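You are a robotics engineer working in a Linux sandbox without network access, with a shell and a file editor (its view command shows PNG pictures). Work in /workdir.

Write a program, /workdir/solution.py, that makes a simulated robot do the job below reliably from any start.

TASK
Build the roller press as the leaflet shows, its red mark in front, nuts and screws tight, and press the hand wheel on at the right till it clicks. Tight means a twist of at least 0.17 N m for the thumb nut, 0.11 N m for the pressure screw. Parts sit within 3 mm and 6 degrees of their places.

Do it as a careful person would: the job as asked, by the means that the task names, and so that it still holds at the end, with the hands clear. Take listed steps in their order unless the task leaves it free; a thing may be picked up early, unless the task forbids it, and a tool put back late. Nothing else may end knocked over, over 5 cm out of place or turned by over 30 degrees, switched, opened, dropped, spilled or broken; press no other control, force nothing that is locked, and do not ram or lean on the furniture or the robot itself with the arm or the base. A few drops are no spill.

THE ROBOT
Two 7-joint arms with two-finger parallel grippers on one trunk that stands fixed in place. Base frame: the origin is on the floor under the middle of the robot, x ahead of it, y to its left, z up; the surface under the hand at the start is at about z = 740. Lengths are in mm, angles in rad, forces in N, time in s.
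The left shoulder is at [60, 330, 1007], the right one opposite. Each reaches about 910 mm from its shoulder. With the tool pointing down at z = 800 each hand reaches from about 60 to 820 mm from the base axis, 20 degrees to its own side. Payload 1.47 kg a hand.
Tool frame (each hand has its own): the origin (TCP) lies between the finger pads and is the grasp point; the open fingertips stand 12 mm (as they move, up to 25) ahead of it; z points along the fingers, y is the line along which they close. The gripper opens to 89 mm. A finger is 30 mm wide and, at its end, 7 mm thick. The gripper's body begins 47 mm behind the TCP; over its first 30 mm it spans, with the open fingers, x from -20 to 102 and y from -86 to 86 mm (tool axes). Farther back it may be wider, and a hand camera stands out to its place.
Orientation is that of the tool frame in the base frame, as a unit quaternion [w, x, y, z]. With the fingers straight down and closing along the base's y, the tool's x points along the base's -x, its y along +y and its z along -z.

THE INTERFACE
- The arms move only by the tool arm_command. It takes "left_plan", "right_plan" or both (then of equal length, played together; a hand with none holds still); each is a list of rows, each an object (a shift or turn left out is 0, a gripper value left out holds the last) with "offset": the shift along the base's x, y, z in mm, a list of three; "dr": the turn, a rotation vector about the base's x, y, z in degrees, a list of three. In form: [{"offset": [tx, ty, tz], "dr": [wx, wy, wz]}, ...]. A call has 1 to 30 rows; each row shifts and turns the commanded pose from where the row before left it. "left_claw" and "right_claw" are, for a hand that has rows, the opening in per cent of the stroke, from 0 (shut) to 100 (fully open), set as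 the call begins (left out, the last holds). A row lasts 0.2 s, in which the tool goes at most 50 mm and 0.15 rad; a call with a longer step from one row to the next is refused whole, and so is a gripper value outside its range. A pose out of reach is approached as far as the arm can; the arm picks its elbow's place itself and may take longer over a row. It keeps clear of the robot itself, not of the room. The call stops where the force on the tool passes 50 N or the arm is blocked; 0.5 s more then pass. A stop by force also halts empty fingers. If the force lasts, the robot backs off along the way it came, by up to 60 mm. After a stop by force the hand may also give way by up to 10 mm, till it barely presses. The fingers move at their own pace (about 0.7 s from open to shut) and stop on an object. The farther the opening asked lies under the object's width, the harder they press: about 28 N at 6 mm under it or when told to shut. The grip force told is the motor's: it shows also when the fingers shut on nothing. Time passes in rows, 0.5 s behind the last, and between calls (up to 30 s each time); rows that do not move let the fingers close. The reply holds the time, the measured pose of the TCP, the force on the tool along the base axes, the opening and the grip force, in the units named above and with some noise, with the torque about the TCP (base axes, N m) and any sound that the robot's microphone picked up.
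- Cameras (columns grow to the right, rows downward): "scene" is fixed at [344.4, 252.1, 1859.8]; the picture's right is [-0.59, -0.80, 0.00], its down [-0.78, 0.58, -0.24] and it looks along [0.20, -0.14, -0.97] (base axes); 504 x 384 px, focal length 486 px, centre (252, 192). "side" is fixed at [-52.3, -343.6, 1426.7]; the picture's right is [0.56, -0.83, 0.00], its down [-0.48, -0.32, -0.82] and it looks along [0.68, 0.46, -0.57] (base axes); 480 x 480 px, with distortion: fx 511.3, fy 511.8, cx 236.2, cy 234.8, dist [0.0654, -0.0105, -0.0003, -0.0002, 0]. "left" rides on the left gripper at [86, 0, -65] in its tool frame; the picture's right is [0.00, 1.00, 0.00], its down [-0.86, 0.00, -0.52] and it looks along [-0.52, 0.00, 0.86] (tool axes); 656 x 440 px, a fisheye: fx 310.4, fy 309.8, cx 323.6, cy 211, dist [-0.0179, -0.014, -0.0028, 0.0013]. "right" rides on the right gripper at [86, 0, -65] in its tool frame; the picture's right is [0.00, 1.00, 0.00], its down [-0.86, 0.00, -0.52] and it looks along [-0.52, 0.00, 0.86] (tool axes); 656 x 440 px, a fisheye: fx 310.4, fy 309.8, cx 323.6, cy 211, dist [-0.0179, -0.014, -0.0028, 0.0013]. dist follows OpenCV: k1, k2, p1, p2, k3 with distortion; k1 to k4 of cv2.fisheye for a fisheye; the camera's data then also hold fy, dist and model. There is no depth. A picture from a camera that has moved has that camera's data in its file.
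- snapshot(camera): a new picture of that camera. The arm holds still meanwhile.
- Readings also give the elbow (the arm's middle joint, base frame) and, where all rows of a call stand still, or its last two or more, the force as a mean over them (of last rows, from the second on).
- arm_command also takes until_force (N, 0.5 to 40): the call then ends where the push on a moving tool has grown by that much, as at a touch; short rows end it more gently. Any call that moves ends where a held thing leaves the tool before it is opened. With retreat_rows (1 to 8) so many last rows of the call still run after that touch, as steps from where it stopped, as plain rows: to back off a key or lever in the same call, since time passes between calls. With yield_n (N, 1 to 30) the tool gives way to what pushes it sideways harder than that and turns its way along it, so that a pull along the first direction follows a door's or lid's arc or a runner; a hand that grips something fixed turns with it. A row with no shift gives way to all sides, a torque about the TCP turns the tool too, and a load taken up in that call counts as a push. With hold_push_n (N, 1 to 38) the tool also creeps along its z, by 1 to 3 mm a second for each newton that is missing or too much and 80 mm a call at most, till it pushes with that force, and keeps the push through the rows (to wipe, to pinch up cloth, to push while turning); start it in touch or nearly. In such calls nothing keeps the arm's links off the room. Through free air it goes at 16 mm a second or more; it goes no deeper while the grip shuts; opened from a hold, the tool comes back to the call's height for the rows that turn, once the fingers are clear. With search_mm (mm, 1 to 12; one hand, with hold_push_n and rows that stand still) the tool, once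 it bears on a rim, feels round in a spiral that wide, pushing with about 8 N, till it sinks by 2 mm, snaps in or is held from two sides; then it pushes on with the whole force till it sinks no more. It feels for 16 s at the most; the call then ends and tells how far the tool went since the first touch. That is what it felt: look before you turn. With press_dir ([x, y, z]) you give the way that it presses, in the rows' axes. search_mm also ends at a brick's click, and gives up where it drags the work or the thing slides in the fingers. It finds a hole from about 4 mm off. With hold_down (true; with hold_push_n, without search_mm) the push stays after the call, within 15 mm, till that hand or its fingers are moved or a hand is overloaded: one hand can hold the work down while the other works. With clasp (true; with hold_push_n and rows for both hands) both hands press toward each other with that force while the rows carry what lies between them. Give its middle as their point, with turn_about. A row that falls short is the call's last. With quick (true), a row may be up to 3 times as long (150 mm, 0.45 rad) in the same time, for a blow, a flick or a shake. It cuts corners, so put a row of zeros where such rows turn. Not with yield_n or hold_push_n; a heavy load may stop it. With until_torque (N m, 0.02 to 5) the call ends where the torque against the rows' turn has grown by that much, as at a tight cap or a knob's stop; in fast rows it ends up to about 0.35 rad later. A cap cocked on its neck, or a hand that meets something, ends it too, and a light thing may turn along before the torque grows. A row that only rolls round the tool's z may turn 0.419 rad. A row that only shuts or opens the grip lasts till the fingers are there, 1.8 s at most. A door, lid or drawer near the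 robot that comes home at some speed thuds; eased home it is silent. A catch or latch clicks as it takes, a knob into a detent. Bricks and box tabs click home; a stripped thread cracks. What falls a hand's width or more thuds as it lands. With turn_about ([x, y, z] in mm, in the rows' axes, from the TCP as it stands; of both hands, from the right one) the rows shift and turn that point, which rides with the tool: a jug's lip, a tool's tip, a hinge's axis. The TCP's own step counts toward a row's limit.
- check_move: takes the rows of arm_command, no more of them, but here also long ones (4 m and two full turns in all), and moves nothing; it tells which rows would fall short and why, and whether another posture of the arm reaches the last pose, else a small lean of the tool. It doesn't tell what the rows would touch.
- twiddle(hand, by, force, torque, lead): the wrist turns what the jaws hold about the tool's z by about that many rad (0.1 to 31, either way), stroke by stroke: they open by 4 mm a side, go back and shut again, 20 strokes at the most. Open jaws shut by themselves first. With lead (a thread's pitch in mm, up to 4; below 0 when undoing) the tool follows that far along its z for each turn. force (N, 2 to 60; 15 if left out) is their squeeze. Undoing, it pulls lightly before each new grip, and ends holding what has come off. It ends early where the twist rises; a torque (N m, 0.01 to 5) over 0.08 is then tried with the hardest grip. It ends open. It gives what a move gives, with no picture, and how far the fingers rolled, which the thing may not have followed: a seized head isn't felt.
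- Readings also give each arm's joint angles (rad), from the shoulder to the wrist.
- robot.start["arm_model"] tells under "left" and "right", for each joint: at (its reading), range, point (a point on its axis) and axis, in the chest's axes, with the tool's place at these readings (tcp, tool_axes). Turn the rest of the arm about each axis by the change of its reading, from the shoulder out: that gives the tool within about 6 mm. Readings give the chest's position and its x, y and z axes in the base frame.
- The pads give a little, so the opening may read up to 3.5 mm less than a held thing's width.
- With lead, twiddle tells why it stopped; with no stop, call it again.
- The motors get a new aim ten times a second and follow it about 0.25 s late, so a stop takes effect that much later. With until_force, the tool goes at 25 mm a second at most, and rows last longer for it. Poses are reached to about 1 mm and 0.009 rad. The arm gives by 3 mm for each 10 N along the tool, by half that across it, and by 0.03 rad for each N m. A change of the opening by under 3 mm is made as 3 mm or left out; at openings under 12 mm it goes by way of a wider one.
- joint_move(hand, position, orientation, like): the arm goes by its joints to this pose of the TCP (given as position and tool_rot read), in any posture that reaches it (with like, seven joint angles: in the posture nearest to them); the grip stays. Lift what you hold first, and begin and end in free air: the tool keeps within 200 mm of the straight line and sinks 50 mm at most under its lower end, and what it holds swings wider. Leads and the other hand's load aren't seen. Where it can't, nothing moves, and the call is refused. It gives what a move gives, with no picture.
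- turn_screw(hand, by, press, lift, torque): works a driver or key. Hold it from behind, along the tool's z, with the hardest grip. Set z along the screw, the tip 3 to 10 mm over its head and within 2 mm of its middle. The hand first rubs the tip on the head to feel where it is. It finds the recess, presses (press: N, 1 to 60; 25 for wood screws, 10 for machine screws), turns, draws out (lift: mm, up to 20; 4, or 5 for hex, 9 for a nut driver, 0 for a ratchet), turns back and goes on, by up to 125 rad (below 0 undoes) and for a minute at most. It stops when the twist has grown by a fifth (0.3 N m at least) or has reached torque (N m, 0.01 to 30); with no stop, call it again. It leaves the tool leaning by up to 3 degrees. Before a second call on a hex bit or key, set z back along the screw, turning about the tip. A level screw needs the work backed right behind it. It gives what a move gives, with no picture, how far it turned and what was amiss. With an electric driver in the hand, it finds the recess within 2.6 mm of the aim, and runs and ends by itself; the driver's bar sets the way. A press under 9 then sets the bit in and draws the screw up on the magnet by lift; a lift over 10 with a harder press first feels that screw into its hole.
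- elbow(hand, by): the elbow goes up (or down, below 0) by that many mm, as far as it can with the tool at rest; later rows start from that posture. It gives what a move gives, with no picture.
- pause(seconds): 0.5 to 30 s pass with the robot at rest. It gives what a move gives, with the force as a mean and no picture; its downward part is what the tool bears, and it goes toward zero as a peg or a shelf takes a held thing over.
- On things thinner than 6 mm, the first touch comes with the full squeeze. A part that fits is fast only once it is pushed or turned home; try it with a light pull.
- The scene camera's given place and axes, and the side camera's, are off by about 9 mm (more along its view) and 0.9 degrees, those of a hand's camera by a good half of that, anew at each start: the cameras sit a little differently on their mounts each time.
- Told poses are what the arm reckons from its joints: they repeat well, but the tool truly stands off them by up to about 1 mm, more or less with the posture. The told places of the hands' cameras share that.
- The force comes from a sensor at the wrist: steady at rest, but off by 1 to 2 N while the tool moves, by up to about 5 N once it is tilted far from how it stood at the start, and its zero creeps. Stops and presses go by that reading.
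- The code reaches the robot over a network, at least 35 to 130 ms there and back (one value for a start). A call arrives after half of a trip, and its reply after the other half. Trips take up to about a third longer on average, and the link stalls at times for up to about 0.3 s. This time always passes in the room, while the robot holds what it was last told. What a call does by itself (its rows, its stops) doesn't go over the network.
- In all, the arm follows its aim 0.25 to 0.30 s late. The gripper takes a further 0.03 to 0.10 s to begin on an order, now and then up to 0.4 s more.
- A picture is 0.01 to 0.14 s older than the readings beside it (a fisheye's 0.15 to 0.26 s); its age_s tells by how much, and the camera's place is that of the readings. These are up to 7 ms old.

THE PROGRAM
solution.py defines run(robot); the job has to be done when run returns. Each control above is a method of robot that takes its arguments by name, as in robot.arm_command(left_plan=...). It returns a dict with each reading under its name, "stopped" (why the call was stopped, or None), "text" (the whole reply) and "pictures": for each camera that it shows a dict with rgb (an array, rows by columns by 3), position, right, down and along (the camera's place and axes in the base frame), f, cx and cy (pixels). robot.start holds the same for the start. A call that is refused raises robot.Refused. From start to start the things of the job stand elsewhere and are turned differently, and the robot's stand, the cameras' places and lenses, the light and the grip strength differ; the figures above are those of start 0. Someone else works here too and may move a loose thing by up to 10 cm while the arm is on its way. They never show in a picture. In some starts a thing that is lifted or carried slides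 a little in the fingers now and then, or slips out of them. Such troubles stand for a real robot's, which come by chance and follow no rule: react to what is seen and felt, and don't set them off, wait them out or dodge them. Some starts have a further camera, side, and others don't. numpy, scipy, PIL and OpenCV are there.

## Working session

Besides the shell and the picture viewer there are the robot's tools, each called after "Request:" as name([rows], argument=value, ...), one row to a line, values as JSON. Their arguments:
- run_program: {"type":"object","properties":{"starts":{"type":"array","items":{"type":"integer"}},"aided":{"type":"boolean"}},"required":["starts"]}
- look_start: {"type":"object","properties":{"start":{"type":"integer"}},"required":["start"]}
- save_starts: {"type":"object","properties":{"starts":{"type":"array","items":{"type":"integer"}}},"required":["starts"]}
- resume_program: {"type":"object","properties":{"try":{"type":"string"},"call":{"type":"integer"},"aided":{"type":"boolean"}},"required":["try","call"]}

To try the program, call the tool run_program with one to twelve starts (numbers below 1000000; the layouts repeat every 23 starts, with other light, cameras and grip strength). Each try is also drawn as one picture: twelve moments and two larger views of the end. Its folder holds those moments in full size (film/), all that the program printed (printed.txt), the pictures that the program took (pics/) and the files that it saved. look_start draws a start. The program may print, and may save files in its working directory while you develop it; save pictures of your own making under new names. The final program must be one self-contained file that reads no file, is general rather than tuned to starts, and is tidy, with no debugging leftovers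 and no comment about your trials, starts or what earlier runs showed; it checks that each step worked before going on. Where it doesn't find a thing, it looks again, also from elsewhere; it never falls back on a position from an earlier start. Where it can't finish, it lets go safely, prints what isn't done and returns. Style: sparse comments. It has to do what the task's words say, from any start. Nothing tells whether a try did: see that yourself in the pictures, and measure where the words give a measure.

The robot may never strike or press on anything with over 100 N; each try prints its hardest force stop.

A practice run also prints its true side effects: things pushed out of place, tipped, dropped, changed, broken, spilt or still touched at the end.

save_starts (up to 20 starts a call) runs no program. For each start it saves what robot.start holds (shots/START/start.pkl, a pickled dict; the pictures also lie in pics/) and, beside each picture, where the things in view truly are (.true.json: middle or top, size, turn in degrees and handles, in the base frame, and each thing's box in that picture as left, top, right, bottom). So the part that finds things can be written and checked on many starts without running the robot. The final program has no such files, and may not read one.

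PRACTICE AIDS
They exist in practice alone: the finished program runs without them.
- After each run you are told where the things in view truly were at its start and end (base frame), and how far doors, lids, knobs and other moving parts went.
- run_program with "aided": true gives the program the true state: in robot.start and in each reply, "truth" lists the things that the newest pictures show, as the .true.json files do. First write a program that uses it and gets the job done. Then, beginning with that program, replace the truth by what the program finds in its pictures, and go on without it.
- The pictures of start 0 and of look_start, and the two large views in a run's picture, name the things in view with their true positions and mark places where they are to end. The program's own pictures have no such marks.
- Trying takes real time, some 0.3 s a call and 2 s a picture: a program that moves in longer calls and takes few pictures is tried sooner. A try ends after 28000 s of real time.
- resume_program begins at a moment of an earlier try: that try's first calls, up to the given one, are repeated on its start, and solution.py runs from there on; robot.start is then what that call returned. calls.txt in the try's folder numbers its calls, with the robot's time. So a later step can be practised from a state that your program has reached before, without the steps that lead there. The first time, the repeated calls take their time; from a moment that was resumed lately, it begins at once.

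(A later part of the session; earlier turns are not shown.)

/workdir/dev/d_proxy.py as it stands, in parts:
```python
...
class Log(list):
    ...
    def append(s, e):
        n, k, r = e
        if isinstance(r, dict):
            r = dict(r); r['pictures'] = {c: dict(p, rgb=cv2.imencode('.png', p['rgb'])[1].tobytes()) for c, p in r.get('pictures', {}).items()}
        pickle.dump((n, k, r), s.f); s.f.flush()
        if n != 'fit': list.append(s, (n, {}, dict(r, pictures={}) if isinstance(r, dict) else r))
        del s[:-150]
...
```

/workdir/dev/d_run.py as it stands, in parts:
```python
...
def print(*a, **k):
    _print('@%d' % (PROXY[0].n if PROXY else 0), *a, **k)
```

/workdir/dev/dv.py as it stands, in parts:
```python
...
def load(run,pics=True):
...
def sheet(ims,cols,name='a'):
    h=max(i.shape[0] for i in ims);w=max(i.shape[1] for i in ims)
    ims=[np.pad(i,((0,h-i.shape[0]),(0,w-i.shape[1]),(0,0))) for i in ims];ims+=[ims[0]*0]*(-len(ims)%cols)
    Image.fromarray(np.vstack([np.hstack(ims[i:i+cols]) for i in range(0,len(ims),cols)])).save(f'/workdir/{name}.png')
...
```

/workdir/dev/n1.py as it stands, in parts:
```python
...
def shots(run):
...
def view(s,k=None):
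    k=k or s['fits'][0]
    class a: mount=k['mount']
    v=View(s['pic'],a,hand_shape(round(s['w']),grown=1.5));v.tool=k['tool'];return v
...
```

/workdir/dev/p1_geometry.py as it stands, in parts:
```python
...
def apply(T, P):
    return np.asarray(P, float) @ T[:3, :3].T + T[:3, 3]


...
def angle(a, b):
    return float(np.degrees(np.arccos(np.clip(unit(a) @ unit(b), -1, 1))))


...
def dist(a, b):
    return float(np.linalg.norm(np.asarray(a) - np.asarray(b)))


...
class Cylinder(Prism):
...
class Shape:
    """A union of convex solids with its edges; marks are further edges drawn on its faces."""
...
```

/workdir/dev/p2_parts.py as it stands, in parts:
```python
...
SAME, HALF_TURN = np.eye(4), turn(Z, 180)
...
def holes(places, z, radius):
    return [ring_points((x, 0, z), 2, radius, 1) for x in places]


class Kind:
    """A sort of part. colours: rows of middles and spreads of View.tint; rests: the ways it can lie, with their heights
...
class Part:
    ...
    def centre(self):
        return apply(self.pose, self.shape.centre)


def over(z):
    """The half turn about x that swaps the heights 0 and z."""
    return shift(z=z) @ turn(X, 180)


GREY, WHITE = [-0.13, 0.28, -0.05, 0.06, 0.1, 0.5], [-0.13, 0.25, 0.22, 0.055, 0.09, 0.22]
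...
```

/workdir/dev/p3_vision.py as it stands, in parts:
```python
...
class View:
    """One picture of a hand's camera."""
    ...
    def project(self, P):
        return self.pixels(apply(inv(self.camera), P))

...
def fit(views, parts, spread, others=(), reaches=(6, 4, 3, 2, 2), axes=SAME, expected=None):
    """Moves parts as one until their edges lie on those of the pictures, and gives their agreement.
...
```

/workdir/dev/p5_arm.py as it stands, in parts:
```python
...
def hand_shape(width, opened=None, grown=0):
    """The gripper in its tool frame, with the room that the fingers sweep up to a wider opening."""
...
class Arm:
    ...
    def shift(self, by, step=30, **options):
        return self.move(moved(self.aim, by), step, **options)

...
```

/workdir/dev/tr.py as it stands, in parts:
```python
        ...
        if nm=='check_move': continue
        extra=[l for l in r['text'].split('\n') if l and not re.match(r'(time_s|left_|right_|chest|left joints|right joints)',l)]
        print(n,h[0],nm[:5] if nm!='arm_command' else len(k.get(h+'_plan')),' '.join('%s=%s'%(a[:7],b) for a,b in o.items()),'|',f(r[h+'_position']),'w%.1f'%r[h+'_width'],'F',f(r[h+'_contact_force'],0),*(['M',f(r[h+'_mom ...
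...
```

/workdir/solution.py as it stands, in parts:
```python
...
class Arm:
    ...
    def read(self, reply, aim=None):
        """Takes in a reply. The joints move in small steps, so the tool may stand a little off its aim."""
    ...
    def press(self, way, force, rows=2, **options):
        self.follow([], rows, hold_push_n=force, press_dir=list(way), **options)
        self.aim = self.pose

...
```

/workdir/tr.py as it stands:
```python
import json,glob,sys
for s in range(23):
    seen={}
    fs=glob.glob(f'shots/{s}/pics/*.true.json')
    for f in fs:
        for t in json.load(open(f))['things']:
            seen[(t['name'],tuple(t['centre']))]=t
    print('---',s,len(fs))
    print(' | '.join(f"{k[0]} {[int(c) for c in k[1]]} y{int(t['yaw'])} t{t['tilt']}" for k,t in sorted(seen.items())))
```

View /workdir/a.png

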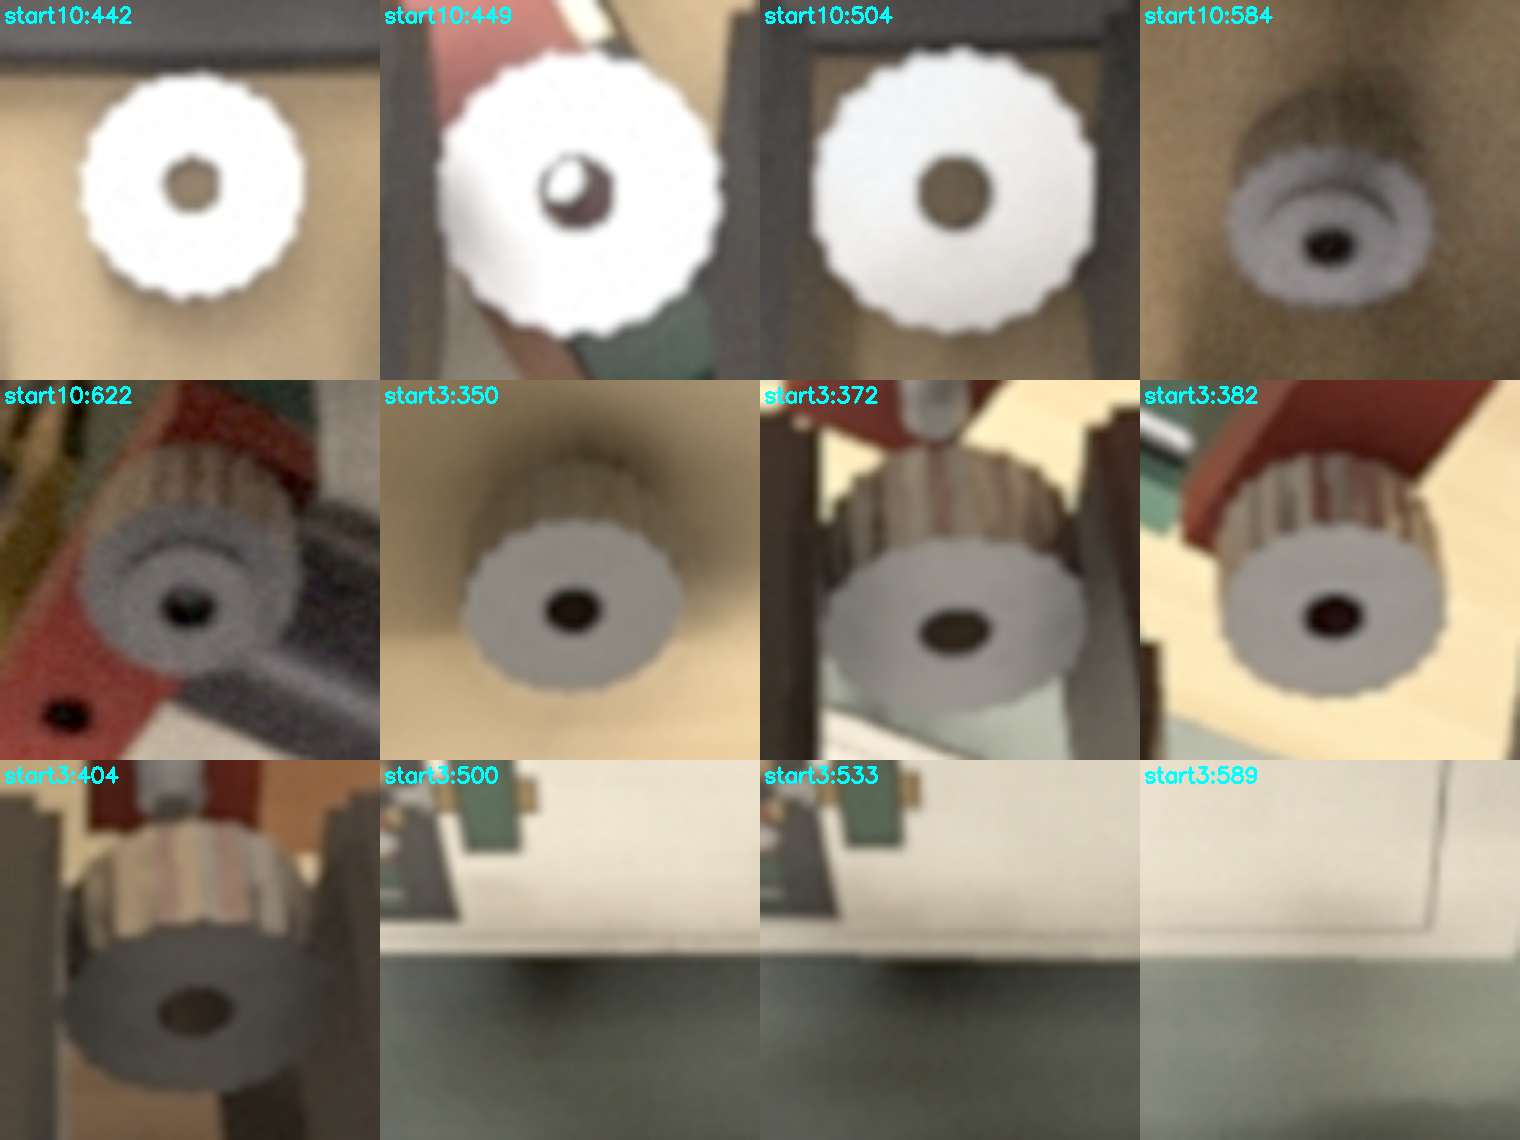

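```bash
cd /workdir/dev; export OMP_NUM_THREADS=1; cat > n2.py <<'E'
from n1 import *
S=shots('037_start10')
for n in (584,622):
    s=S[n];k=[f for f in s['fits'] if 'nut' in f['kind']][0];v=view(s,k);print(k['at'],k['share'],k['who'])
    res=[]
    for H in (13,14,15,16):
      for c in (2,3,4,5):
        for r in (6,6.5,7,7.5):
          for R in (10.8,):
            K=Kind('n',1,Shape([Cylinder(R,2,c,H),Cylinder(r,2,0,c)],holes([0],H,3)+holes([0],0,3),1.0),[GREY],[(SAME,0)],[SAME],[],2)
            z0=746 if n==584 else k['at'][2]-7
            p=Part(K,shift(k['at'][0],k['at'][1],z0)@over(H))
            sh,cnt=fit([v],[p],(3,3,.1 if n==584 else 2,.1,.1,.1),(),(5,3,2,2))
            res.append((round(sh,2),H,c,r,R,p.centre.round(1)))
    for r in sorted(res,key=lambda r:-r[0])[:6]: print(r)
L=load('037_start3',False)
seen=None
n=0
for nm,k,r in L[1:]:
    if nm not in('mark','fit'): n+=1
    if isinstance(r,dict) and r.get('truth') and n>340:
        t=[(tuple(np.round(t['centre'])),t.get('tilt')) for t in r['truth'] if 'nut' in t['name']]
        if t!=seen and n in range(350,700) and nm=='snapshot': print(n,t)
        seen=t if nm=='snapshot' else seen
E
python n2.py 2>&1 | cut -c1-200 | head -70; tail -30 ../runs/037_start3/printed.txt
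```

```text
[607.11  12.02 752.93] 0.5771037985669711 follow_up
(0.73, 14, 3, 7, 10.8, array([607.1,  14.3, 753. ]))
(0.72, 14, 3, 7.5, 10.8, array([607.2,  14.5, 753. ]))
(0.71, 15, 3, 7, 10.8, array([607.1,  13.6, 753.5]))
(0.71, 15, 3, 7.5, 10.8, array([607.1,  13.8, 753.5]))
(0.71, 15, 4, 7, 10.8, array([607.1,  14.1, 753.5]))
(0.71, 15, 4, 7.5, 10.8, array([607.2,  14.3, 753.5]))
[591.17  74.18 872.8 ] 0.5390157215679399 follow_up
(0.7, 14, 3, 7, 10.8, array([591.5,  74.4, 872. ]))
(0.69, 13, 3, 6.5, 10.8, array([591. ,  74.1, 872.9]))
(0.69, 13, 3, 7, 10.8, array([591.3,  74.3, 872.8]))
(0.68, 14, 4, 7, 10.8, array([591.1,  74.2, 873.3]))
(0.67, 15, 4, 7, 10.8, array([591.4,  74.3, 872.7]))
(0.66, 13, 2, 6.5, 10.8, array([591.4,  74.4, 871.8]))
359 [((np.float64(489.0), np.float64(-62.0), np.float64(757.0)), 90), ((np.float64(490.0), np.float64(-98.0), np.float64(753.0)), 0)]
450 [((np.float64(488.0), np.float64(-60.0), np.float64(757.0)), 90), ((np.float64(577.0), np.float64(143.0), np.float64(891.0)), 1)]
463 [((np.float64(488.0), np.float64(-60.0), np.float64(757.0)), 90), ((np.float64(576.0), np.float64(143.0), np.float64(875.0)), 0)]
476 [((np.float64(488.0), np.float64(-60.0), np.float64(757.0)), 90), ((np.float64(576.0), np.float64(143.0), np.float64(869.0)), 0)]
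@71 the bearing slipped out of the fingers: looking again
@103 joint_move was refused: it found no way there; nothing moved: looking again
@355 the thumb nut slipped out of the fingers: looking again
@432 the thumb nut is not in its seat: looking again
@500 the thumb nut is not where it was: looking again
@533 the thumb nut is not where it was: looking again
@589 the thumb nut is not where it was: looking again
@597 no way was found to take the thumb nut: looking again
@605 no way was found to take the thumb nut: looking again
@638 the thumb nut is not where it was: looking again
@671 the thumb nut is not where it was: looking again
@679 no way was found to take the thumb nut: looking again
@679 ^^^^^^^^^^^
  File "solution.py", line 1429, in persist
    raise trouble
  File "solution.py", line 1423, in persist
    return action(*arguments)
  File "solution.py", line 1637, in fit_in
    self.relay(parts, goal)
    ~~~~~~~~~~^^^^^^^^^^^^^
  File "solution.py", line 1520, in relay
    raise Trouble(f"no way was found to take the {parts[0].kind.name}")
<run_path>.Trouble: no way was found to take the thumb nut

@679 real 3378 cpu 955 MB 240
```

```bash
cd /workdir/dev; export OMP_NUM_THREADS=1; cat > n3.py <<'E'
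from n1 import *
S=shots('037_start3')
prev=None
for n,s in S.items():
    if n>345 and s['fits']:
        k=s['fits'][-1];N=sorted((tuple(int(x) for x in apply(T,[0,0,7])),round(T[2,2],1)) for a,T in k['parts'] if 'nut' in a)
        N=[(a,float(b)) for a,b in N]
        if prev is None or len(N)!=len(prev) or any(dist(a[0],b[0])>8 for a,b in zip(N,prev)): print(n,N)
        prev=N
ims=[cv2.resize(S[n]['pic']['rgb'],None,fx=.8,fy=.8) for n in (359,361,363)]
for n in (359,361,363):
    k=S[363]['fits'][0]
    class a: mount=k['mount']
    v=View(S[n]['pic'],a,hand_shape(89,grown=1.5));c=v.project(np.array([489,-62,757.]))
    im=cv2.resize(cv2.getRectSubPix(v.rgb,(104,70),(float(c[0]),float(c[1]))),None,fx=5,fy=5,interpolation=cv2.INTER_CUBIC);ims.append(im)
sheet(ims,3)
E
python n3.py; python tr.py 037_start3 484 690 | grep -v '^[0-9]* [lr] ' | cut -c1-150 | head -40
```

```text
350 [((490, -204, 753), 1.0), ((490, -151, 753), 1.0), ((490, -98, 753), 1.0), ((491, -45, 752), 1.0)]
363 [((490, -205, 753), 1.0), ((490, -151, 753), 1.0), ((490, -98, 753), 1.0)]
366 [((490, -203, 753), 1.0), ((490, -151, 753), 1.0), ((490, -98, 753), 1.0), ((827, -1, 750), -0.0)]
372 [((490, -151, 753), 1.0), ((490, -98, 753), 1.0), ((635, 143, 890), 1.0), ((827, -1, 750), -0.0)]
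385 [((490, -151, 753), 1.0), ((490, -98, 753), 1.0), ((634, 142, 874), 1.0), ((827, -1, 750), -0.0)]
395 [((490, -151, 753), 1.0), ((490, -98, 753), 1.0), ((632, 141, 886), 1.0), ((827, -1, 750), -0.0)]
397 [((490, -98, 753), 1.0), ((491, -150, 753), 1.0), ((634, 142, 868), 1.0), ((827, -1, 750), -0.0)]
404 [((490, -98, 753), 1.0), ((575, 141, 891), 1.0), ((633, 142, 869), 1.0), ((827, -1, 750), -0.0)]
425 [((490, -98, 753), 1.0), ((574, 142, 896), 1.0), ((633, 142, 868), 1.0), ((827, -1, 750), -0.0)]
441 [((490, -99, 753), 1.0), ((634, 142, 868), 1.0), ((823, -3, 750), -0.0)]
443 [((488, -97, 753), 1.0), ((634, 142, 868), 1.0)]
450 [((576, 142, 890), 1.0), ((633, 142, 869), 1.0)]
466 [((576, 142, 875), 1.0), ((633, 142, 868), 1.0)]
476 [((576, 141, 887), 1.0), ((634, 143, 868), 1.0)]
498 [((576, 142, 869), 1.0), ((634, 143, 869), 1.0)]
500 [((576, 142, 869), 1.0), ((634, 143, 869), 1.0), ((814, -83, 758), 0.4)]
508 [((575, 143, 868), 1.0), ((633, 143, 868), 1.0)]
533 [((576, 142, 869), 1.0), ((634, 143, 869), 1.0), ((813, -83, 755), 0.4)]
541 [((576, 143, 868), 1.0), ((634, 143, 868), 1.0)]
589 [((576, 143, 869), 1.0), ((634, 143, 869), 1.0), ((810, -127, 758), 0.5)]
597 [((575, 143, 868), 1.0), ((633, 144, 868), 1.0)]
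605 [((575, 143, 868), 1.0), ((633, 143, 868), 1.0), ((868, 55, 751), 0.2)]
613 [((576, 143, 869), 1.0), ((634, 143, 869), 1.0), ((814, -1, 751), -0.2)]
636 [((576, 142, 869), 1.0), ((634, 143, 869), 1.0)]
638 [((576, 142, 869), 1.0), ((634, 143, 869), 1.0), ((814, -83, 758), 0.4)]
646 [((576, 143, 868), 1.0), ((634, 143, 868), 1.0)]
671 [((576, 142, 869), 1.0), ((634, 143, 869), 1.0), ((813, -83, 755), 0.4)]
679 [((575, 143, 868), 1.0), ((633, 143, 868), 1.0)]
     find_press base 0.58/14949 -0.23 -0.08 1.21 0.02 -0.06 -0.07
     update hand wheel 0.74/1333 0.57 1.04 0.09 0.00 -0.00 0.74
     follow_up thumb nut 0.17/119 0.84 -0.07 -0.00 -0.00 0.00 1.18
     find_press base 0.61/4475 -1.12 0.77 -1.34 0.10 0.16 -0.10
     update hand wheel 0.80/652 -0.43 -0.84 -0.00 0.00 0.00 0.21
     find_press base 0.58/14979 1.18 -0.84 1.41 -0.09 -0.15 0.07
     update hand wheel 0.77/1333 0.58 0.53 0.07 0.00 0.00 -0.17
     follow_up thumb nut 0.14/119 -0.88 0.32 -0.00 -0.00 0.00 1.40
     find_press base 0.62/4448 -0.88 0.79 -1.17 0.09 0.14 -0.06
     update hand wheel 0.78/654 -0.25 -0.21 -0.01 0.00 0.00 0.17
     find_press base 0.58/14907 0.81 -0.80 1.21 -0.05 -0.17 0.07
     update hand wheel 0.77/1332 -0.02 0.27 0.07 0.00 0.00 -0.21
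     find_press base 0.59/12860 0.08 0.28 -0.33 -0.09 0.02 -0.01
     update hand wheel 0.76/1350 0.31 0.07 0.06 0.00 -0.00 0.03
     follow_up thumb nut 0.15/119 1.38 1.17 -0.00 0.00 0.00 -0.30
     find_press base 0.60/3828 -1.14 0.79 -0.75 0.23 0.16 -0.10
     update hand wheel 0.81/1007 -0.54 -0.27 -0.00 0.01 0.00 0.40
     find_press base 0.60/5115 0.08 -0.32 0.02 -0.06 -0.03 0.21
     update hand wheel 0.78/900 0.07 0.13 -0.01 0.00 -0.00 -0.22
     find_press base 0.62/6191 0.83 -0.37 0.67 -0.14 -0.04 0.01
     update hand wheel 0.78/903 0.22 -0.20 0.00 0.00 0.00 -0.06
     find_press base 0.58/14936 0.15 -0.35 0.46 0.02 -0.07 -0.13
     update hand wheel 0.73/1331 -0.04 0.66 0.08 -0.00 -0.00 -0.17
     follow_up thumb nut 0.14/119 0.60 0.20 -0.00 -0.00 0.00 0.46
     find_press base 0.61/4424 -0.72 0.85 -1.33 0.15 0.12 -0.05
     update hand wheel 0.80/654 -0.08 -0.51 -0.01 -0.00 0.00 0.22
     find_press base 0.57/14993 0.69 -0.79 1.25 -0.15 -0.13 0.05
     update hand wheel 0.75/1332 0.24 0.25 0.08 0.00 0.00 -0.15
     follow_up thumb nut 0.16/119 -0.90 0.02 -0.00 -0.00 0.00 2.72
     find_press base 0.60/4661 -0.89 0.72 -1.34 0.14 0.11 -0.04
     update hand wheel 0.80/714 -0.32 -0.21 -0.01 0.00 0.00 0.08
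== error @ 679
```

View /workdir/a.png

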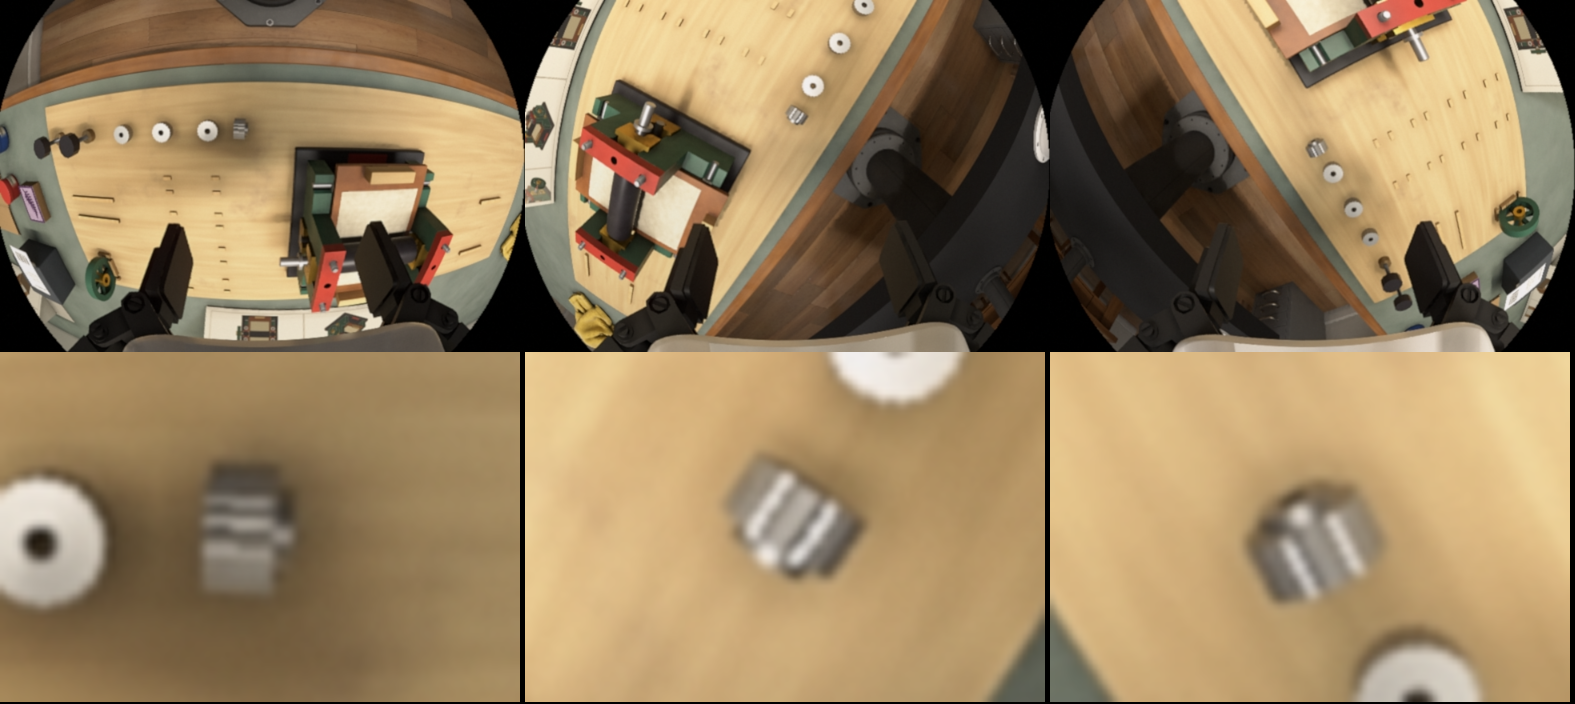

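```bash
cd /workdir/dev; export OMP_NUM_THREADS=1; cat > n4.py <<'E'
from dv import *
for run in sorted(glob.glob('/workdir/runs/037*')):
    L=load(os.path.basename(run),False);task='';out=[];z0=None;cnt=0
    for nm,k,r in L[1:]:
        if nm=='mark': task=k['name'];cnt=0
        if sys.argv[1] in task and nm=='arm_command' and isinstance(r,dict):
            h='left' if 'left_plan' in k else 'right';c=k.get(h+'_claw');cnt+='until_force' in k
            if c is not None and len(k[h+'_plan'])==1:
                R=Rotation.from_quat(np.roll(r[h+'_tool_rot'],-1)).as_matrix()
                if c<float(sys.argv[2]): z0=r[h+'_position'][2];cnt=0
                elif z0: out.append('%s%.1f(%d,%d)'%(h[0],r[h+'_position'][2]-z0,cnt,angle(R[:,2],-Z)));z0=None
    print(run[-7:],*out)
E
python n4.py "fit a thumb" 20; python n4.py "fit a pressure" 25; ls ../runs/037_start3/ ../runs/037_start3/film | head -70 | tr '\n' ' '
```

```text
_start1 l121.7(3,0) l122.3(3,0) l0.0(0,0) l122.0(3,0) l122.0(3,0)
start10 l119.6(3,0) l122.4(3,0) l121.7(4,0) r1.1(15,45) l174.3(0,15) l120.6(3,11) l0.2(9,4)
start11 l121.8(3,0) l122.1(3,0) l119.6(4,0) l122.0(3,0)
start13 l122.1(2,0) r119.4(3,0) r119.6(4,0) r123.5(2,14)
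start14 l121.8(3,0) l121.7(3,0) l121.8(3,0) l122.2(3,0)
start16 l121.9(3,0) l121.8(3,0) l122.0(12,0) l121.9(4,0)
_start2 l124.5(7,2) l121.7(3,0) l126.2(7,1) l122.0(3,0)
_start3 l39.6(0,0) l121.7(3,0) l124.7(4,0) l122.1(3,0)
_start4 l124.6(6,0) l121.5(3,0) l120.6(3,0) l119.6(3,0)
_start7 l122.0(2,0) l121.8(3,0) l122.1(3,0) l122.0(3,0)
_start1 l103.0(4,0) l131.5(4,30)
start10 l103.0(4,0) l133.3(4,30)
start11 l103.1(4,0) r135.3(4,30)
start13 r103.4(9,0) r101.2(3,0)
start14 l102.4(4,1) l135.5(6,30)
start16 l101.0(4,0) l100.3(4,0)
_start2 l103.0(4,1) r101.3(4,0)
_start3
_start4 l101.6(4,1) r101.4(4,0)
_start7 l102.9(4,0) r100.1(3,1)
../runs/037_start3/: calls.txt film film.png log.pkl pics printed.txt solution.py state_0.pkl state_100.pkl state_133.pkl state_163.pkl state_182.pkl state_202.pkl state_226.pkl state_24.pkl state_246.pkl state_267.pkl state_286.pkl state_321.pkl state_345.pkl state_382.pkl state_395.pkl state_44.pkl state_463.pkl state_476.pkl state_63.pkl state_679.pkl  ../runs/037_start3/film: 00_0s.png 01_39s.png 02_106s.png 03_158s.png 04_241s.png 05_377s.png 06_598s.png 07_895s.png 08_1226s.png 09_1470s.png 10_1738s.png 11_1931s.png 
```

```bash
cd /workdir/dev; export OMP_NUM_THREADS=1; python tr.py 037_start2 330 520 | awk '/== 15/,/== 17/' | cut -c1-170; python tr.py 037_start2 330 520 | awk '/== 19/,/== 21/' | cut -c1-170
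```

```text
== 15 fit a thumb nut @ 334
335 r 30  | 398.9 -480.7 1020.3 w24.3 F -0 -0 0 M 0.06 -0.03 0.01
336 r 3  | 399.1 -480.4 1020.0 w24.3 F -0 -0 0
337 l 28 claw=40.1 | 492.0 -40.6 812.8 w35.5 F 0 0 0
     follow_up thumb nut 0.77/118 0.88 0.20 -0.00 -0.00 0.00 -0.00
339 l 1  | 492.7 -39.1 797.5 w35.5 F -0 -0 -0
340 l 5 until_f=8 | 492.8 -39.2 772.7 w35.5 F 1 0 -0 M 0.00 0.11 0.01
341 l 1 claw=15.3 | 492.9 -39.3 772.9 w21.6 F 0 -0 0 M 0.05 0.07 0.00
342 l 4  | 492.7 -39.3 797.5 w21.6 F 1 0 -1 M 0.00 0.10 0.01
343 l 30  | 610.0 159.9 917.8 w22.1 F 0 -0 -0 M 0.06 0.06 0.00
344 l 8  | 634.4 201.3 910.1 w22.1 F 0 -0 -0
     find_held thumb nut 0.18/73 0.56 -0.01 0.15 0.00 -0.31 -0.00
     find_press base 0.69/1869 0.61 -3.21 -0.55 0.03 0.11 0.19
346 l 2  | 634.9 198.4 911.0 w22.1 F 0 -0 -1 M 0.07 0.07 0.01
     find_held thumb nut 0.55/72 0.01 0.10 -0.01 0.11 -0.08 -0.00
     find_press base 0.67/1901 0.45 0.41 0.48 0.01 -0.03 0.01
348 l 1  | 634.3 200.1 902.8 w22.1 F -0 -0 -1
349 l 1  | 635.2 198.3 902.3 w22.1 F 0 0 -0
350 l 1  | 633.9 199.6 901.9 w22.1 F -0 -0 -1
351 l 1  | 635.2 198.9 902.6 w22.1 F 0 -0 -1 M 0.03 0.08 0.00
352 l 2  | 635.2 199.0 902.5 w22.1 F 1 -0 -1 M 0.00 0.11 0.00
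353 l 6 until_f=4 | 634.9 199.0 901.3 w22.1 F 1 -0 -0 M 0.04 0.10 0.01 row 6 
354 l 5 until_f=4 | 635.0 199.0 901.3 w22.1 F 1 -0 0 M 0.02 0.11 0.00 row 5 
355 l 3  | 635.1 199.0 901.3 w22.1 F 1 -0 2 M 0.04 0.10 -0.01
356 l 1  | 634.8 199.0 901.7 w22.1 F 1 -0 -0 M 0.04 0.12 0.00
357 l 1  | 635.4 197.9 902.2 w22.1 F 0 -1 -1 M 0.12 0.05 0.01
358 l 6 until_f=4 | 635.5 197.9 901.5 w22.1 F -0 0 -0 row 5 
359 l 5 until_f=4 | 635.7 197.9 901.5 w22.1 F 0 0 -0 row 5 
360 l 3  | 635.8 197.9 901.5 w22.1 F -0 0 2
361 l 1  | 635.3 197.8 901.8 w22.1 F 0 -0 -0
362 l 1  | 635.3 200.6 901.8 w22.1 F 0 -0 -0
363 l 1  | 635.2 200.3 901.8 w22.1 F 0 -0 -0
364 l 1  | 635.1 199.0 901.7 w22.1 F 0 -0 -0
365 l 1  | 635.0 200.3 901.4 w22.1 F 0 -0 -0 M 0.06 0.01 0.00
366 l 5 until_f=4 | 635.2 201.1 899.3 w22.1 F -0 1 -0 row 5 
367 l 3 until_f=4 | 634.6 200.7 897.4 w22.1 F 1 2 -0
368 l 4 until_f=5 | 634.8 200.7 897.4 w22.1 F 0 1 0 row 3 
369 l 1 claw=32.2 | 634.8 200.1 897.4 w28.8 F 0 0 -0
370 l 4  | 635.2 201.8 925.7 w28.8 F 0 -0 -0
     find_press base 0.68/1966 -0.29 0.01 -0.46 -0.00 0.03 0.04
     inspect thumb nut 0.74/118 -0.06 -0.03 0.08 0.09 -0.05 0.00
== 16 screw a thumb nut down @ 371
372 l 14 claw=37.9 | 635.4 200.5 925.3 w33.9 F 0 -0 0 M 0.06 0.01 0.01
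     find_press base 0.71/1767 -0.35 0.59 0.20 0.10 -0.04 -0.03
374 l 2  | 635.0 201.0 911.0 w33.9 F 0 -0 -0 M 0.03 0.06 0.01
375 l 4 until_f=6 | 634.4 201.2 895.3 w33.9 F 0 -0 0
376 l twidd by=31.0 lead=1 torque=0.2 force=30 | 635.1 202.0 893.1 w32.8 F 0 -0 -0 M 0.06 0.04 0.00 fingers rolled: 18.675 strokes: 7
377 l twidd by=31.0 lead=1 torque=0.2 force=30 | 635.1 201.9 891.1 w33.9 F -0 -1 0 M 0.12 -0.01 0.01 fingers rolled: 16.232 strokes: 6
378 l twidd by=24.5 lead=1 torque=0.2 force=30 | 635.1 201.8 890.6 w33.6 F -0 -0 0 fingers rolled: 4.957 strokes: 4 stopped: the twist at the wrist rose to the torque ask
379 l 5  | 635.2 202.0 919.3 w33.6 F 0 0 0 M -0.01 0.06 0.00
     find_press base 0.68/1223 0.55 0.87 0.08 -0.16 0.03 0.19
     inspect thumb nut 0.69/117 0.08 0.34 0.26 -0.15 0.09 -0.00
== 17 fit a thumb nut @ 380
== 19 fit a thumb nut @ 414
415 l 30 claw=40.1 | 491.1 -92.3 856.1 w36.8 F -0 -0 0 M 0.06 -0.01 0.00
416 l 3 claw=40.1 | 491.2 -91.2 813.4 w36.8 F -1 -0 -0 M 0.03 -0.08 0.02
     follow_up thumb nut 0.74/118 1.36 -0.57 -0.01 0.00 0.00 -0.00
418 l 1  | 492.9 -91.8 799.0 w36.8 F -0 -0 -0
419 l 6 until_f=8 | 493.1 -91.4 772.9 w36.8 F -1 -0 -0 M 0.06 -0.11 0.01
420 l 1 claw=15.3 | 493.3 -91.3 773.3 w21.6 F -0 -0 0
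421 l 4  | 493.2 -91.4 797.8 w21.6 F -0 -0 -1
422 l 17  | 635.6 75.6 911.5 w22.1 F -0 0 -1
     find_held thumb nut 0.14/72 0.23 0.02 0.04 -0.01 -0.01 0.00
     find_press base 0.71/1752 0.94 0.60 0.73 -0.11 0.07 0.03
424 l 2  | 638.6 76.0 913.7 w22.1 F -0 -0 -0
     find_held thumb nut 0.53/74 0.02 0.06 0.01 0.07 0.04 -0.00
     find_press base 0.69/1743 0.06 -0.01 -0.24 -0.02 0.02 0.01
426 l 1  | 638.0 75.9 904.8 w22.1 F -0 -0 -0
427 l 2  | 638.1 76.0 904.5 w22.1 F -0 -0 -0
428 l 6 until_f=4 | 638.2 75.8 903.5 w22.1 F -0 -0 0 M -0.01 -0.06 0.02 row 5 
429 l 5 until_f=4 | 638.2 75.8 903.4 w22.1 F -0 0 1 row 4 
430 l 3  | 638.2 75.8 903.4 w22.1 F -0 0 2
431 l 1  | 637.9 76.0 903.5 w22.1 F -0 0 -0 M -0.01 -0.06 0.01
432 l 1  | 638.6 74.8 904.3 w22.1 F -0 -0 -1 M 0.01 -0.06 0.02
433 l 1  | 638.7 74.8 903.5 w22.1 F -0 -0 1 M 0.00 -0.07 0.01
434 l 1  | 637.2 75.9 903.4 w22.1 F -0 -1 -0 M 0.07 -0.01 0.02
435 l 1  | 637.4 74.6 903.2 w22.1 F -0 -0 -0
436 l 5 until_f=4 | 637.6 74.6 903.0 w22.1 F -0 -0 -0 row 4 
437 l 3  | 637.3 74.6 902.7 w22.1 F -1 0 2
438 l 4 until_f=4 | 637.0 74.8 902.4 w22.1 F -0 -0 -0 row 3 
439 l 3  | 637.4 74.7 902.7 w22.1 F -3 0 2 M 0.05 0.13 0.02
440 l 1  | 639.0 75.2 903.6 w22.1 F -0 -0 -0
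441 l 1  | 637.0 75.0 903.4 w22.1 F -0 -0 -0
442 l 5 until_f=4 | 636.6 74.9 901.5 w22.1 F -1 -0 -0 M 0.08 -0.01 0.02 row 5 
443 l 3 until_f=4 | 636.4 75.6 899.4 w21.6 F -1 -0 -0 row 3 
444 l 5 until_f=5 | 636.4 75.6 899.4 w21.6 F -1 -0 0 row 2 
445 l 1 claw=32.2 | 637.4 75.6 899.5 w28.8 F -0 -0 -0
446 l 4  | 636.7 74.7 927.3 w28.8 F 0 -0 -0
     find_press base 0.69/1724 0.23 0.22 0.12 0.03 -0.06 -0.02
     inspect thumb nut 0.72/119 -0.24 0.11 -0.57 -0.12 0.31 0.00
== 20 screw a thumb nut down @ 447
448 l 26 claw=37.9 | 636.3 75.2 925.0 w33.6 F -0 0 -0
     find_press base 0.72/1993 -0.86 -0.18 -0.51 0.09 -0.08 0.01
450 l 2  | 635.5 74.2 911.1 w33.6 F -0 -0 0 M 0.03 -0.07 0.02
451 l 1  | 635.4 75.8 911.1 w33.6 F -0 -0 -0
452 l 1  | 635.3 75.7 910.9 w33.6 F -0 -0 -0 M 0.05 -0.06 0.02
453 l 4 until_f=6 | 636.0 75.6 895.4 w33.6 F -0 -0 -0 M 0.04 -0.06 0.03
454 l twidd by=31.0 lead=1 torque=0.2 force=30 | 635.5 75.9 892.6 w32.8 F -0 0 0 fingers rolled: 18.675 strokes: 7
455 l twidd by=31.0 lead=1 torque=0.2 force=30 | 635.5 75.9 890.0 w33.9 F -0 0 -0 fingers rolled: 15.708 strokes: 6
456 l twidd by=17.0 lead=1 torque=0.2 force=30 | 635.5 75.7 889.6 w33.6 F -0 0 -0 fingers rolled: 7.365 strokes: 7 stopped: the twist at the wrist rose to the torque aske
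457 l 5  | 635.5 75.8 919.1 w33.6 F -1 0 -0 M -0.01 -0.09 0.03
     find_press base 0.68/1664 0.37 -0.86 0.08 -0.08 0.08 -0.03
     inspect thumb nut 0.70/118 -0.52 -0.12 0.18 0.33 -0.15 0.00
== 21 fit a thumb nut @ 458
```

```bash
cd /workdir/dev; export OMP_NUM_THREADS=1; python tr.py 037_start4 280 560 | awk '/== 15/,/== 17/' | cut -c1-170; python tr.py 037_start4 280 560 | awk '/== 21/,/== 23/' | cut -c1-170
```

```text
== 15 fit a thumb nut @ 310
311 r 30  | 398.8 -478.9 1019.5 w24.4 F -0 -0 -0
312 r 2  | 399.0 -478.6 1019.5 w24.4 F -0 0 -0
313 l 30 claw=40.1 | 489.2 -48.8 814.2 w36.9 F -1 0 0 M -0.04 -0.13 -0.01
314 l 2 claw=40.1 | 489.1 -48.6 814.3 w36.9 F -1 0 0 M -0.05 -0.14 0.00
     follow_up thumb nut 0.74/117 1.64 0.43 0.01 -0.00 0.00 0.00
316 l 1  | 491.3 -47.7 798.4 w36.9 F -1 0 0 M -0.04 -0.16 0.01
317 l 6 until_f=8 | 490.5 -48.3 773.0 w36.9 F -1 0 0 M -0.06 -0.12 0.01
318 l 1 claw=15.3 | 490.4 -48.4 772.9 w21.6 F -1 0 0 M -0.05 -0.15 0.01
319 l 4  | 490.5 -48.1 797.9 w21.6 F -1 0 -0 M -0.03 -0.11 0.01
320 l 30  | 627.6 182.2 917.5 w21.6 F -1 0 -0 M -0.07 -0.17 0.01
321 l 4  | 633.2 192.2 911.1 w21.6 F -1 0 0 M -0.08 -0.11 0.01
     find_held thumb nut 0.52/73 -0.39 0.08 -0.12 0.08 0.14 -0.00
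     find_press base 0.68/1715 0.18 -0.90 -0.32 0.02 0.02 -0.08
323 l 2  | 636.1 191.0 911.2 w21.6 F -1 0 -0 M -0.07 -0.12 0.00
     find_held thumb nut 0.57/72 -0.10 0.09 -0.03 0.11 -0.01 -0.00
     find_press base 0.67/1693 -0.48 -0.07 -0.06 0.02 0.02 0.01
325 l 1  | 635.6 191.3 901.4 w21.6 F -1 1 0 M -0.09 -0.12 0.01
326 l 1  | 636.3 192.2 902.2 w21.6 F -1 0 0 M -0.06 -0.13 0.02
327 l 2  | 636.2 192.3 902.1 w21.6 F -1 0 -0 M -0.07 -0.13 0.02
328 l 6 until_f=4 | 636.8 192.1 897.9 w21.6 F -2 1 2 M -0.03 -0.12 0.02
329 l 4 until_f=5 | 636.4 192.3 897.4 w21.6 F -1 1 0 M -0.07 -0.11 0.02 row 4 
330 l 2  | 636.5 192.1 904.9 w21.6 F -1 0 0 M -0.07 -0.08 0.01
     find_held thumb nut 0.66/72 -0.02 0.08 -0.01 0.09 -0.01 -0.00
     find_press base 0.66/1673 0.50 0.24 0.64 0.01 -0.01 -0.03
332 l 1  | 636.4 192.2 901.9 w21.6 F -1 0 -0 M -0.06 -0.13 0.01
333 l 2  | 636.5 192.2 902.0 w21.6 F -1 0 -0 M -0.08 -0.11 0.02
334 l 6 until_f=4 | 636.8 192.6 898.1 w21.6 F -2 1 2 M -0.05 -0.10 0.02
335 l 4 until_f=5 | 636.4 192.8 897.7 w21.6 F -2 1 0 M -0.06 -0.10 0.01 row 4 
336 l 2  | 636.5 191.9 905.4 w21.6 F -1 1 -0 M -0.10 -0.11 0.01
     find_held thumb nut 0.69/72 0.00 0.05 0.00 0.06 0.01 -0.00
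     find_press base 0.66/1676 -0.05 -0.08 -0.61 0.01 -0.00 0.03
338 l 1  | 636.5 191.9 902.2 w21.6 F -1 1 -0 M -0.11 -0.13 0.01
339 l 1  | 636.6 191.8 902.3 w21.6 F -1 1 -0 M -0.10 -0.13 0.01
340 l 1  | 636.6 191.8 902.3 w21.6 F -1 1 -0 M -0.10 -0.13 0.01
341 l 1  | 637.5 193.0 902.3 w21.6 F -1 1 -0 M -0.11 -0.11 0.01
342 l 2  | 637.4 193.0 902.3 w21.6 F -1 1 -0 M -0.11 -0.12 0.01
343 l 6 until_f=4 | 636.7 193.5 897.9 w21.6 F -3 1 2 M -0.08 -0.06 0.00
344 l 4 until_f=5 | 636.5 193.6 897.8 w21.6 F -1 1 0 M -0.08 -0.12 0.01 row 4 
345 l 1 claw=32.2 | 637.7 192.6 897.5 w28.4 F -1 0 0 M -0.08 -0.13 0.01
346 l 4  | 637.0 193.7 925.9 w28.4 F -1 1 0 M -0.10 -0.13 0.01
     find_press base 0.69/1754 0.05 -0.20 -0.27 -0.03 -0.00 -0.04
     inspect thumb nut 0.74/119 -0.27 0.40 0.31 -0.02 -0.48 -0.00
== 16 screw a thumb nut down @ 347
348 l 6 claw=37.9 | 635.0 191.8 925.5 w33.5 F -1 1 0 M -0.12 -0.12 0.01
     find_press base 0.68/1743 -0.13 0.34 0.32 0.00 -0.00 -0.02
350 l 2  | 635.0 191.8 911.6 w33.5 F -1 0 0 M -0.07 -0.07 0.01
351 l 1  | 635.1 191.9 911.5 w33.5 F -1 0 0 M -0.07 -0.10 0.01
352 l 1  | 635.0 193.2 911.5 w33.5 F -1 0 0 M -0.06 -0.12 0.01
353 l 1  | 635.2 192.1 911.4 w33.5 F -1 0 0 M -0.08 -0.12 0.02
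354 l 4 until_f=6 | 635.2 192.0 895.3 w33.5 F -1 1 0 M -0.09 -0.15 0.01
355 l twidd by=31.0 lead=1 torque=0.2 force=30 | 634.5 193.0 892.9 w32.8 F -1 1 0 M -0.09 -0.10 0.02 fingers rolled: 18.675 strokes: 7
356 l twidd by=31.0 lead=1 torque=0.2 force=30 | 634.6 193.4 890.3 w32.8 F -1 0 -0 M -0.06 -0.11 0.01 fingers rolled: 15.882 strokes: 6
357 l twidd by=19.5 lead=1 torque=0.2 force=30 | 636.0 191.7 889.3 w32.8 F -0 0 0 M -0.01 -0.06 0.02 fingers rolled: 11.519 strokes: 8
358 l twidd by=13.2 lead=1 torque=0.2 force=30 | 635.9 191.9 888.5 w32.8 F -0 0 -0 fingers rolled: 0.541 strokes: 2 stopped: the twist at the wrist rose to the torque ask
359 l 5  | 635.7 191.9 918.8 w32.8 F -0 0 0
     find_press base 0.70/1667 0.15 0.64 0.27 0.04 -0.03 0.17
     inspect thumb nut 0.69/118 -0.48 0.48 0.25 0.05 -0.47 -0.00
== 17 fit a thumb nut @ 360
== 21 fit a thumb nut @ 424
425 l 13 claw=40.1 | 489.8 4.7 812.7 w36.0 F 0 -0 0 M 0.07 0.01 0.03
     follow_up thumb nut 0.73/119 -0.18 -0.22 -0.03 0.00 -0.00 -0.00
427 l 1  | 489.9 4.0 798.1 w36.0 F 0 -0 0 M 0.06 0.02 0.04
428 l 6 until_f=8 | 489.9 5.0 772.6 w36.0 F 0 -0 0 M 0.07 0.00 0.03
429 l 1 claw=15.3 | 489.9 4.9 772.8 w21.6 F -0 -1 1 M 0.07 0.02 0.03
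430 l 4  | 489.7 4.4 798.1 w21.6 F 0 -1 -0 M 0.08 0.01 0.03
431 l 30  | 573.1 64.1 916.8 w21.6 F -0 -0 -0
432 l 4  | 576.9 66.4 910.3 w21.6 F -0 -1 0 M 0.08 -0.01 0.03
     find_held thumb nut 0.60/73 -0.40 0.10 -0.12 0.17 0.13 -0.00
     find_press base 0.67/1963 0.86 0.71 0.06 -0.08 -0.06 -0.20
434 l 2  | 576.9 67.5 910.8 w21.6 F -0 -0 0 M 0.06 -0.01 0.03
     find_held thumb nut 0.65/72 -0.07 0.09 -0.02 0.13 -0.00 -0.00
     find_press base 0.68/1978 0.29 -0.04 0.17 -0.01 -0.00 -0.00
436 l 1  | 577.1 68.0 901.8 w21.6 F -0 -0 0 M 0.06 -0.02 0.03
437 l 1  | 576.2 67.6 903.0 w21.6 F -0 -1 0 M 0.08 -0.03 0.03
438 l 2  | 576.2 67.7 902.7 w21.6 F -0 -0 0 M 0.06 -0.03 0.03
439 l 6 until_f=4 | 576.0 67.4 897.8 w21.6 F 0 -0 0 M 0.06 -0.02 0.04
440 l 5 until_f=5 | 577.0 67.1 894.3 w21.6 F 0 -1 1 M 0.05 -0.10 0.04 row 4 
441 l 2 until_f=5 | 577.0 67.1 894.3 w21.6 F 1 -0 4 M 0.10 -0.04 0.03
442 l 1 claw=32.2 | 576.0 67.0 892.4 w28.4 F -0 -0 0
443 l 4  | 576.1 67.2 919.9 w28.4 F -0 -0 0
     find_press base 0.68/2029 -0.16 -0.33 -0.02 -0.00 0.00 -0.10
     inspect thumb nut 0.70/119 -0.02 -0.47 0.08 0.51 0.36 -0.00
== 22 screw a thumb nut down @ 444
445 l 1  | 576.1 68.1 934.3 w28.4 F -0 -0 0
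446 l 26 claw=37.9 | 576.8 67.5 926.2 w33.5 F -1 -0 0 M 0.06 -0.07 0.03
     find_press base 0.68/2377 -1.18 -0.21 -0.54 0.18 0.03 0.15
448 l 2  | 575.5 67.1 911.2 w33.5 F -0 -1 1 M 0.09 -0.06 0.03
449 l 1  | 576.4 67.1 911.2 w33.5 F -1 -1 0 M 0.14 -0.12 0.03
450 l 1  | 576.0 67.4 912.2 w33.5 F -0 -1 0 M 0.10 -0.03 0.03
451 l 5 until_f=6 | 575.3 67.5 894.6 w33.5 F -0 -0 1 M 0.08 -0.07 0.03
452 l twidd by=31.0 lead=1 torque=0.2 force=30 | 576.4 66.8 890.8 w32.8 F -0 -0 0 fingers rolled: 18.85 strokes: 7
453 l twidd by=27.0 lead=1 torque=0.2 force=30 | 576.3 67.6 888.2 w32.8 F -1 -0 1 M 0.05 -0.08 0.03 fingers rolled: 15.708 strokes: 6
454 l twidd by=10.7 lead=1 torque=0.2 force=30 | 576.3 67.2 888.3 w33.5 F -0 -0 1 M 0.06 -0.04 0.03 fingers rolled: 3.194 strokes: 4 stopped: the twist at the wrist rose 
455 l 5  | 576.0 67.5 918.6 w33.5 F -0 -0 1 M 0.06 -0.04 0.04
     find_press base 0.67/2261 0.16 0.47 -0.25 0.03 0.07 -0.02
     inspect thumb nut 0.67/118 -0.27 -0.39 0.12 -0.13 -0.07 0.00
== 23 tighten a thumb nut @ 456
```

```bash
cd /workdir; grep -l search_mm runs/*/calls.txt | head; for f in $(grep -l search_mm runs/*/calls.txt | head -4); do echo $f; grep -c search_mm $f; done; cd dev; export OMP_NUM_THREADS=1; cat > n5.py <<'E'
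from dv import *
import re
for f in sorted(glob.glob('/workdir/runs/0[0-3]*/log.pkl')):
    run=f.split('/')[-2]
    if 'search_mm' not in open(f.replace('log.pkl','solution.py')).read(): continue
    try: L=load(run,False)
    except Exception as e: continue
    for nm,k,r in L[1:]:
        if nm=='arm_command' and 'search_mm' in k and isinstance(r,dict):
            h='left' if 'left_plan' in k else 'right'
            print(run,k['search_mm'],k['hold_push_n'],r[h+'_width'],[l[:260] for l in r['text'].split('\n') if l and not re.match(r'(time_s|left_|right_|chest|left joints|right joints)',l)])
E
python n5.py | head -30
```

```text
015_start18 3 8 26.9 ['the left tool went since the first touch: [-2.6, -1.1, -14.2]', 'stopped in row 2 (left hand): it sank and bears again, or is held from two sides; the commanded pose is now the measured one']
015_start18 3 8 16.1 ['the left tool went since the first touch: [-0.2, 0.1, -5.5]', 'stopped in row 2 (left hand): it sank and bears again, or is held from two sides; the commanded pose is now the measured one']
```

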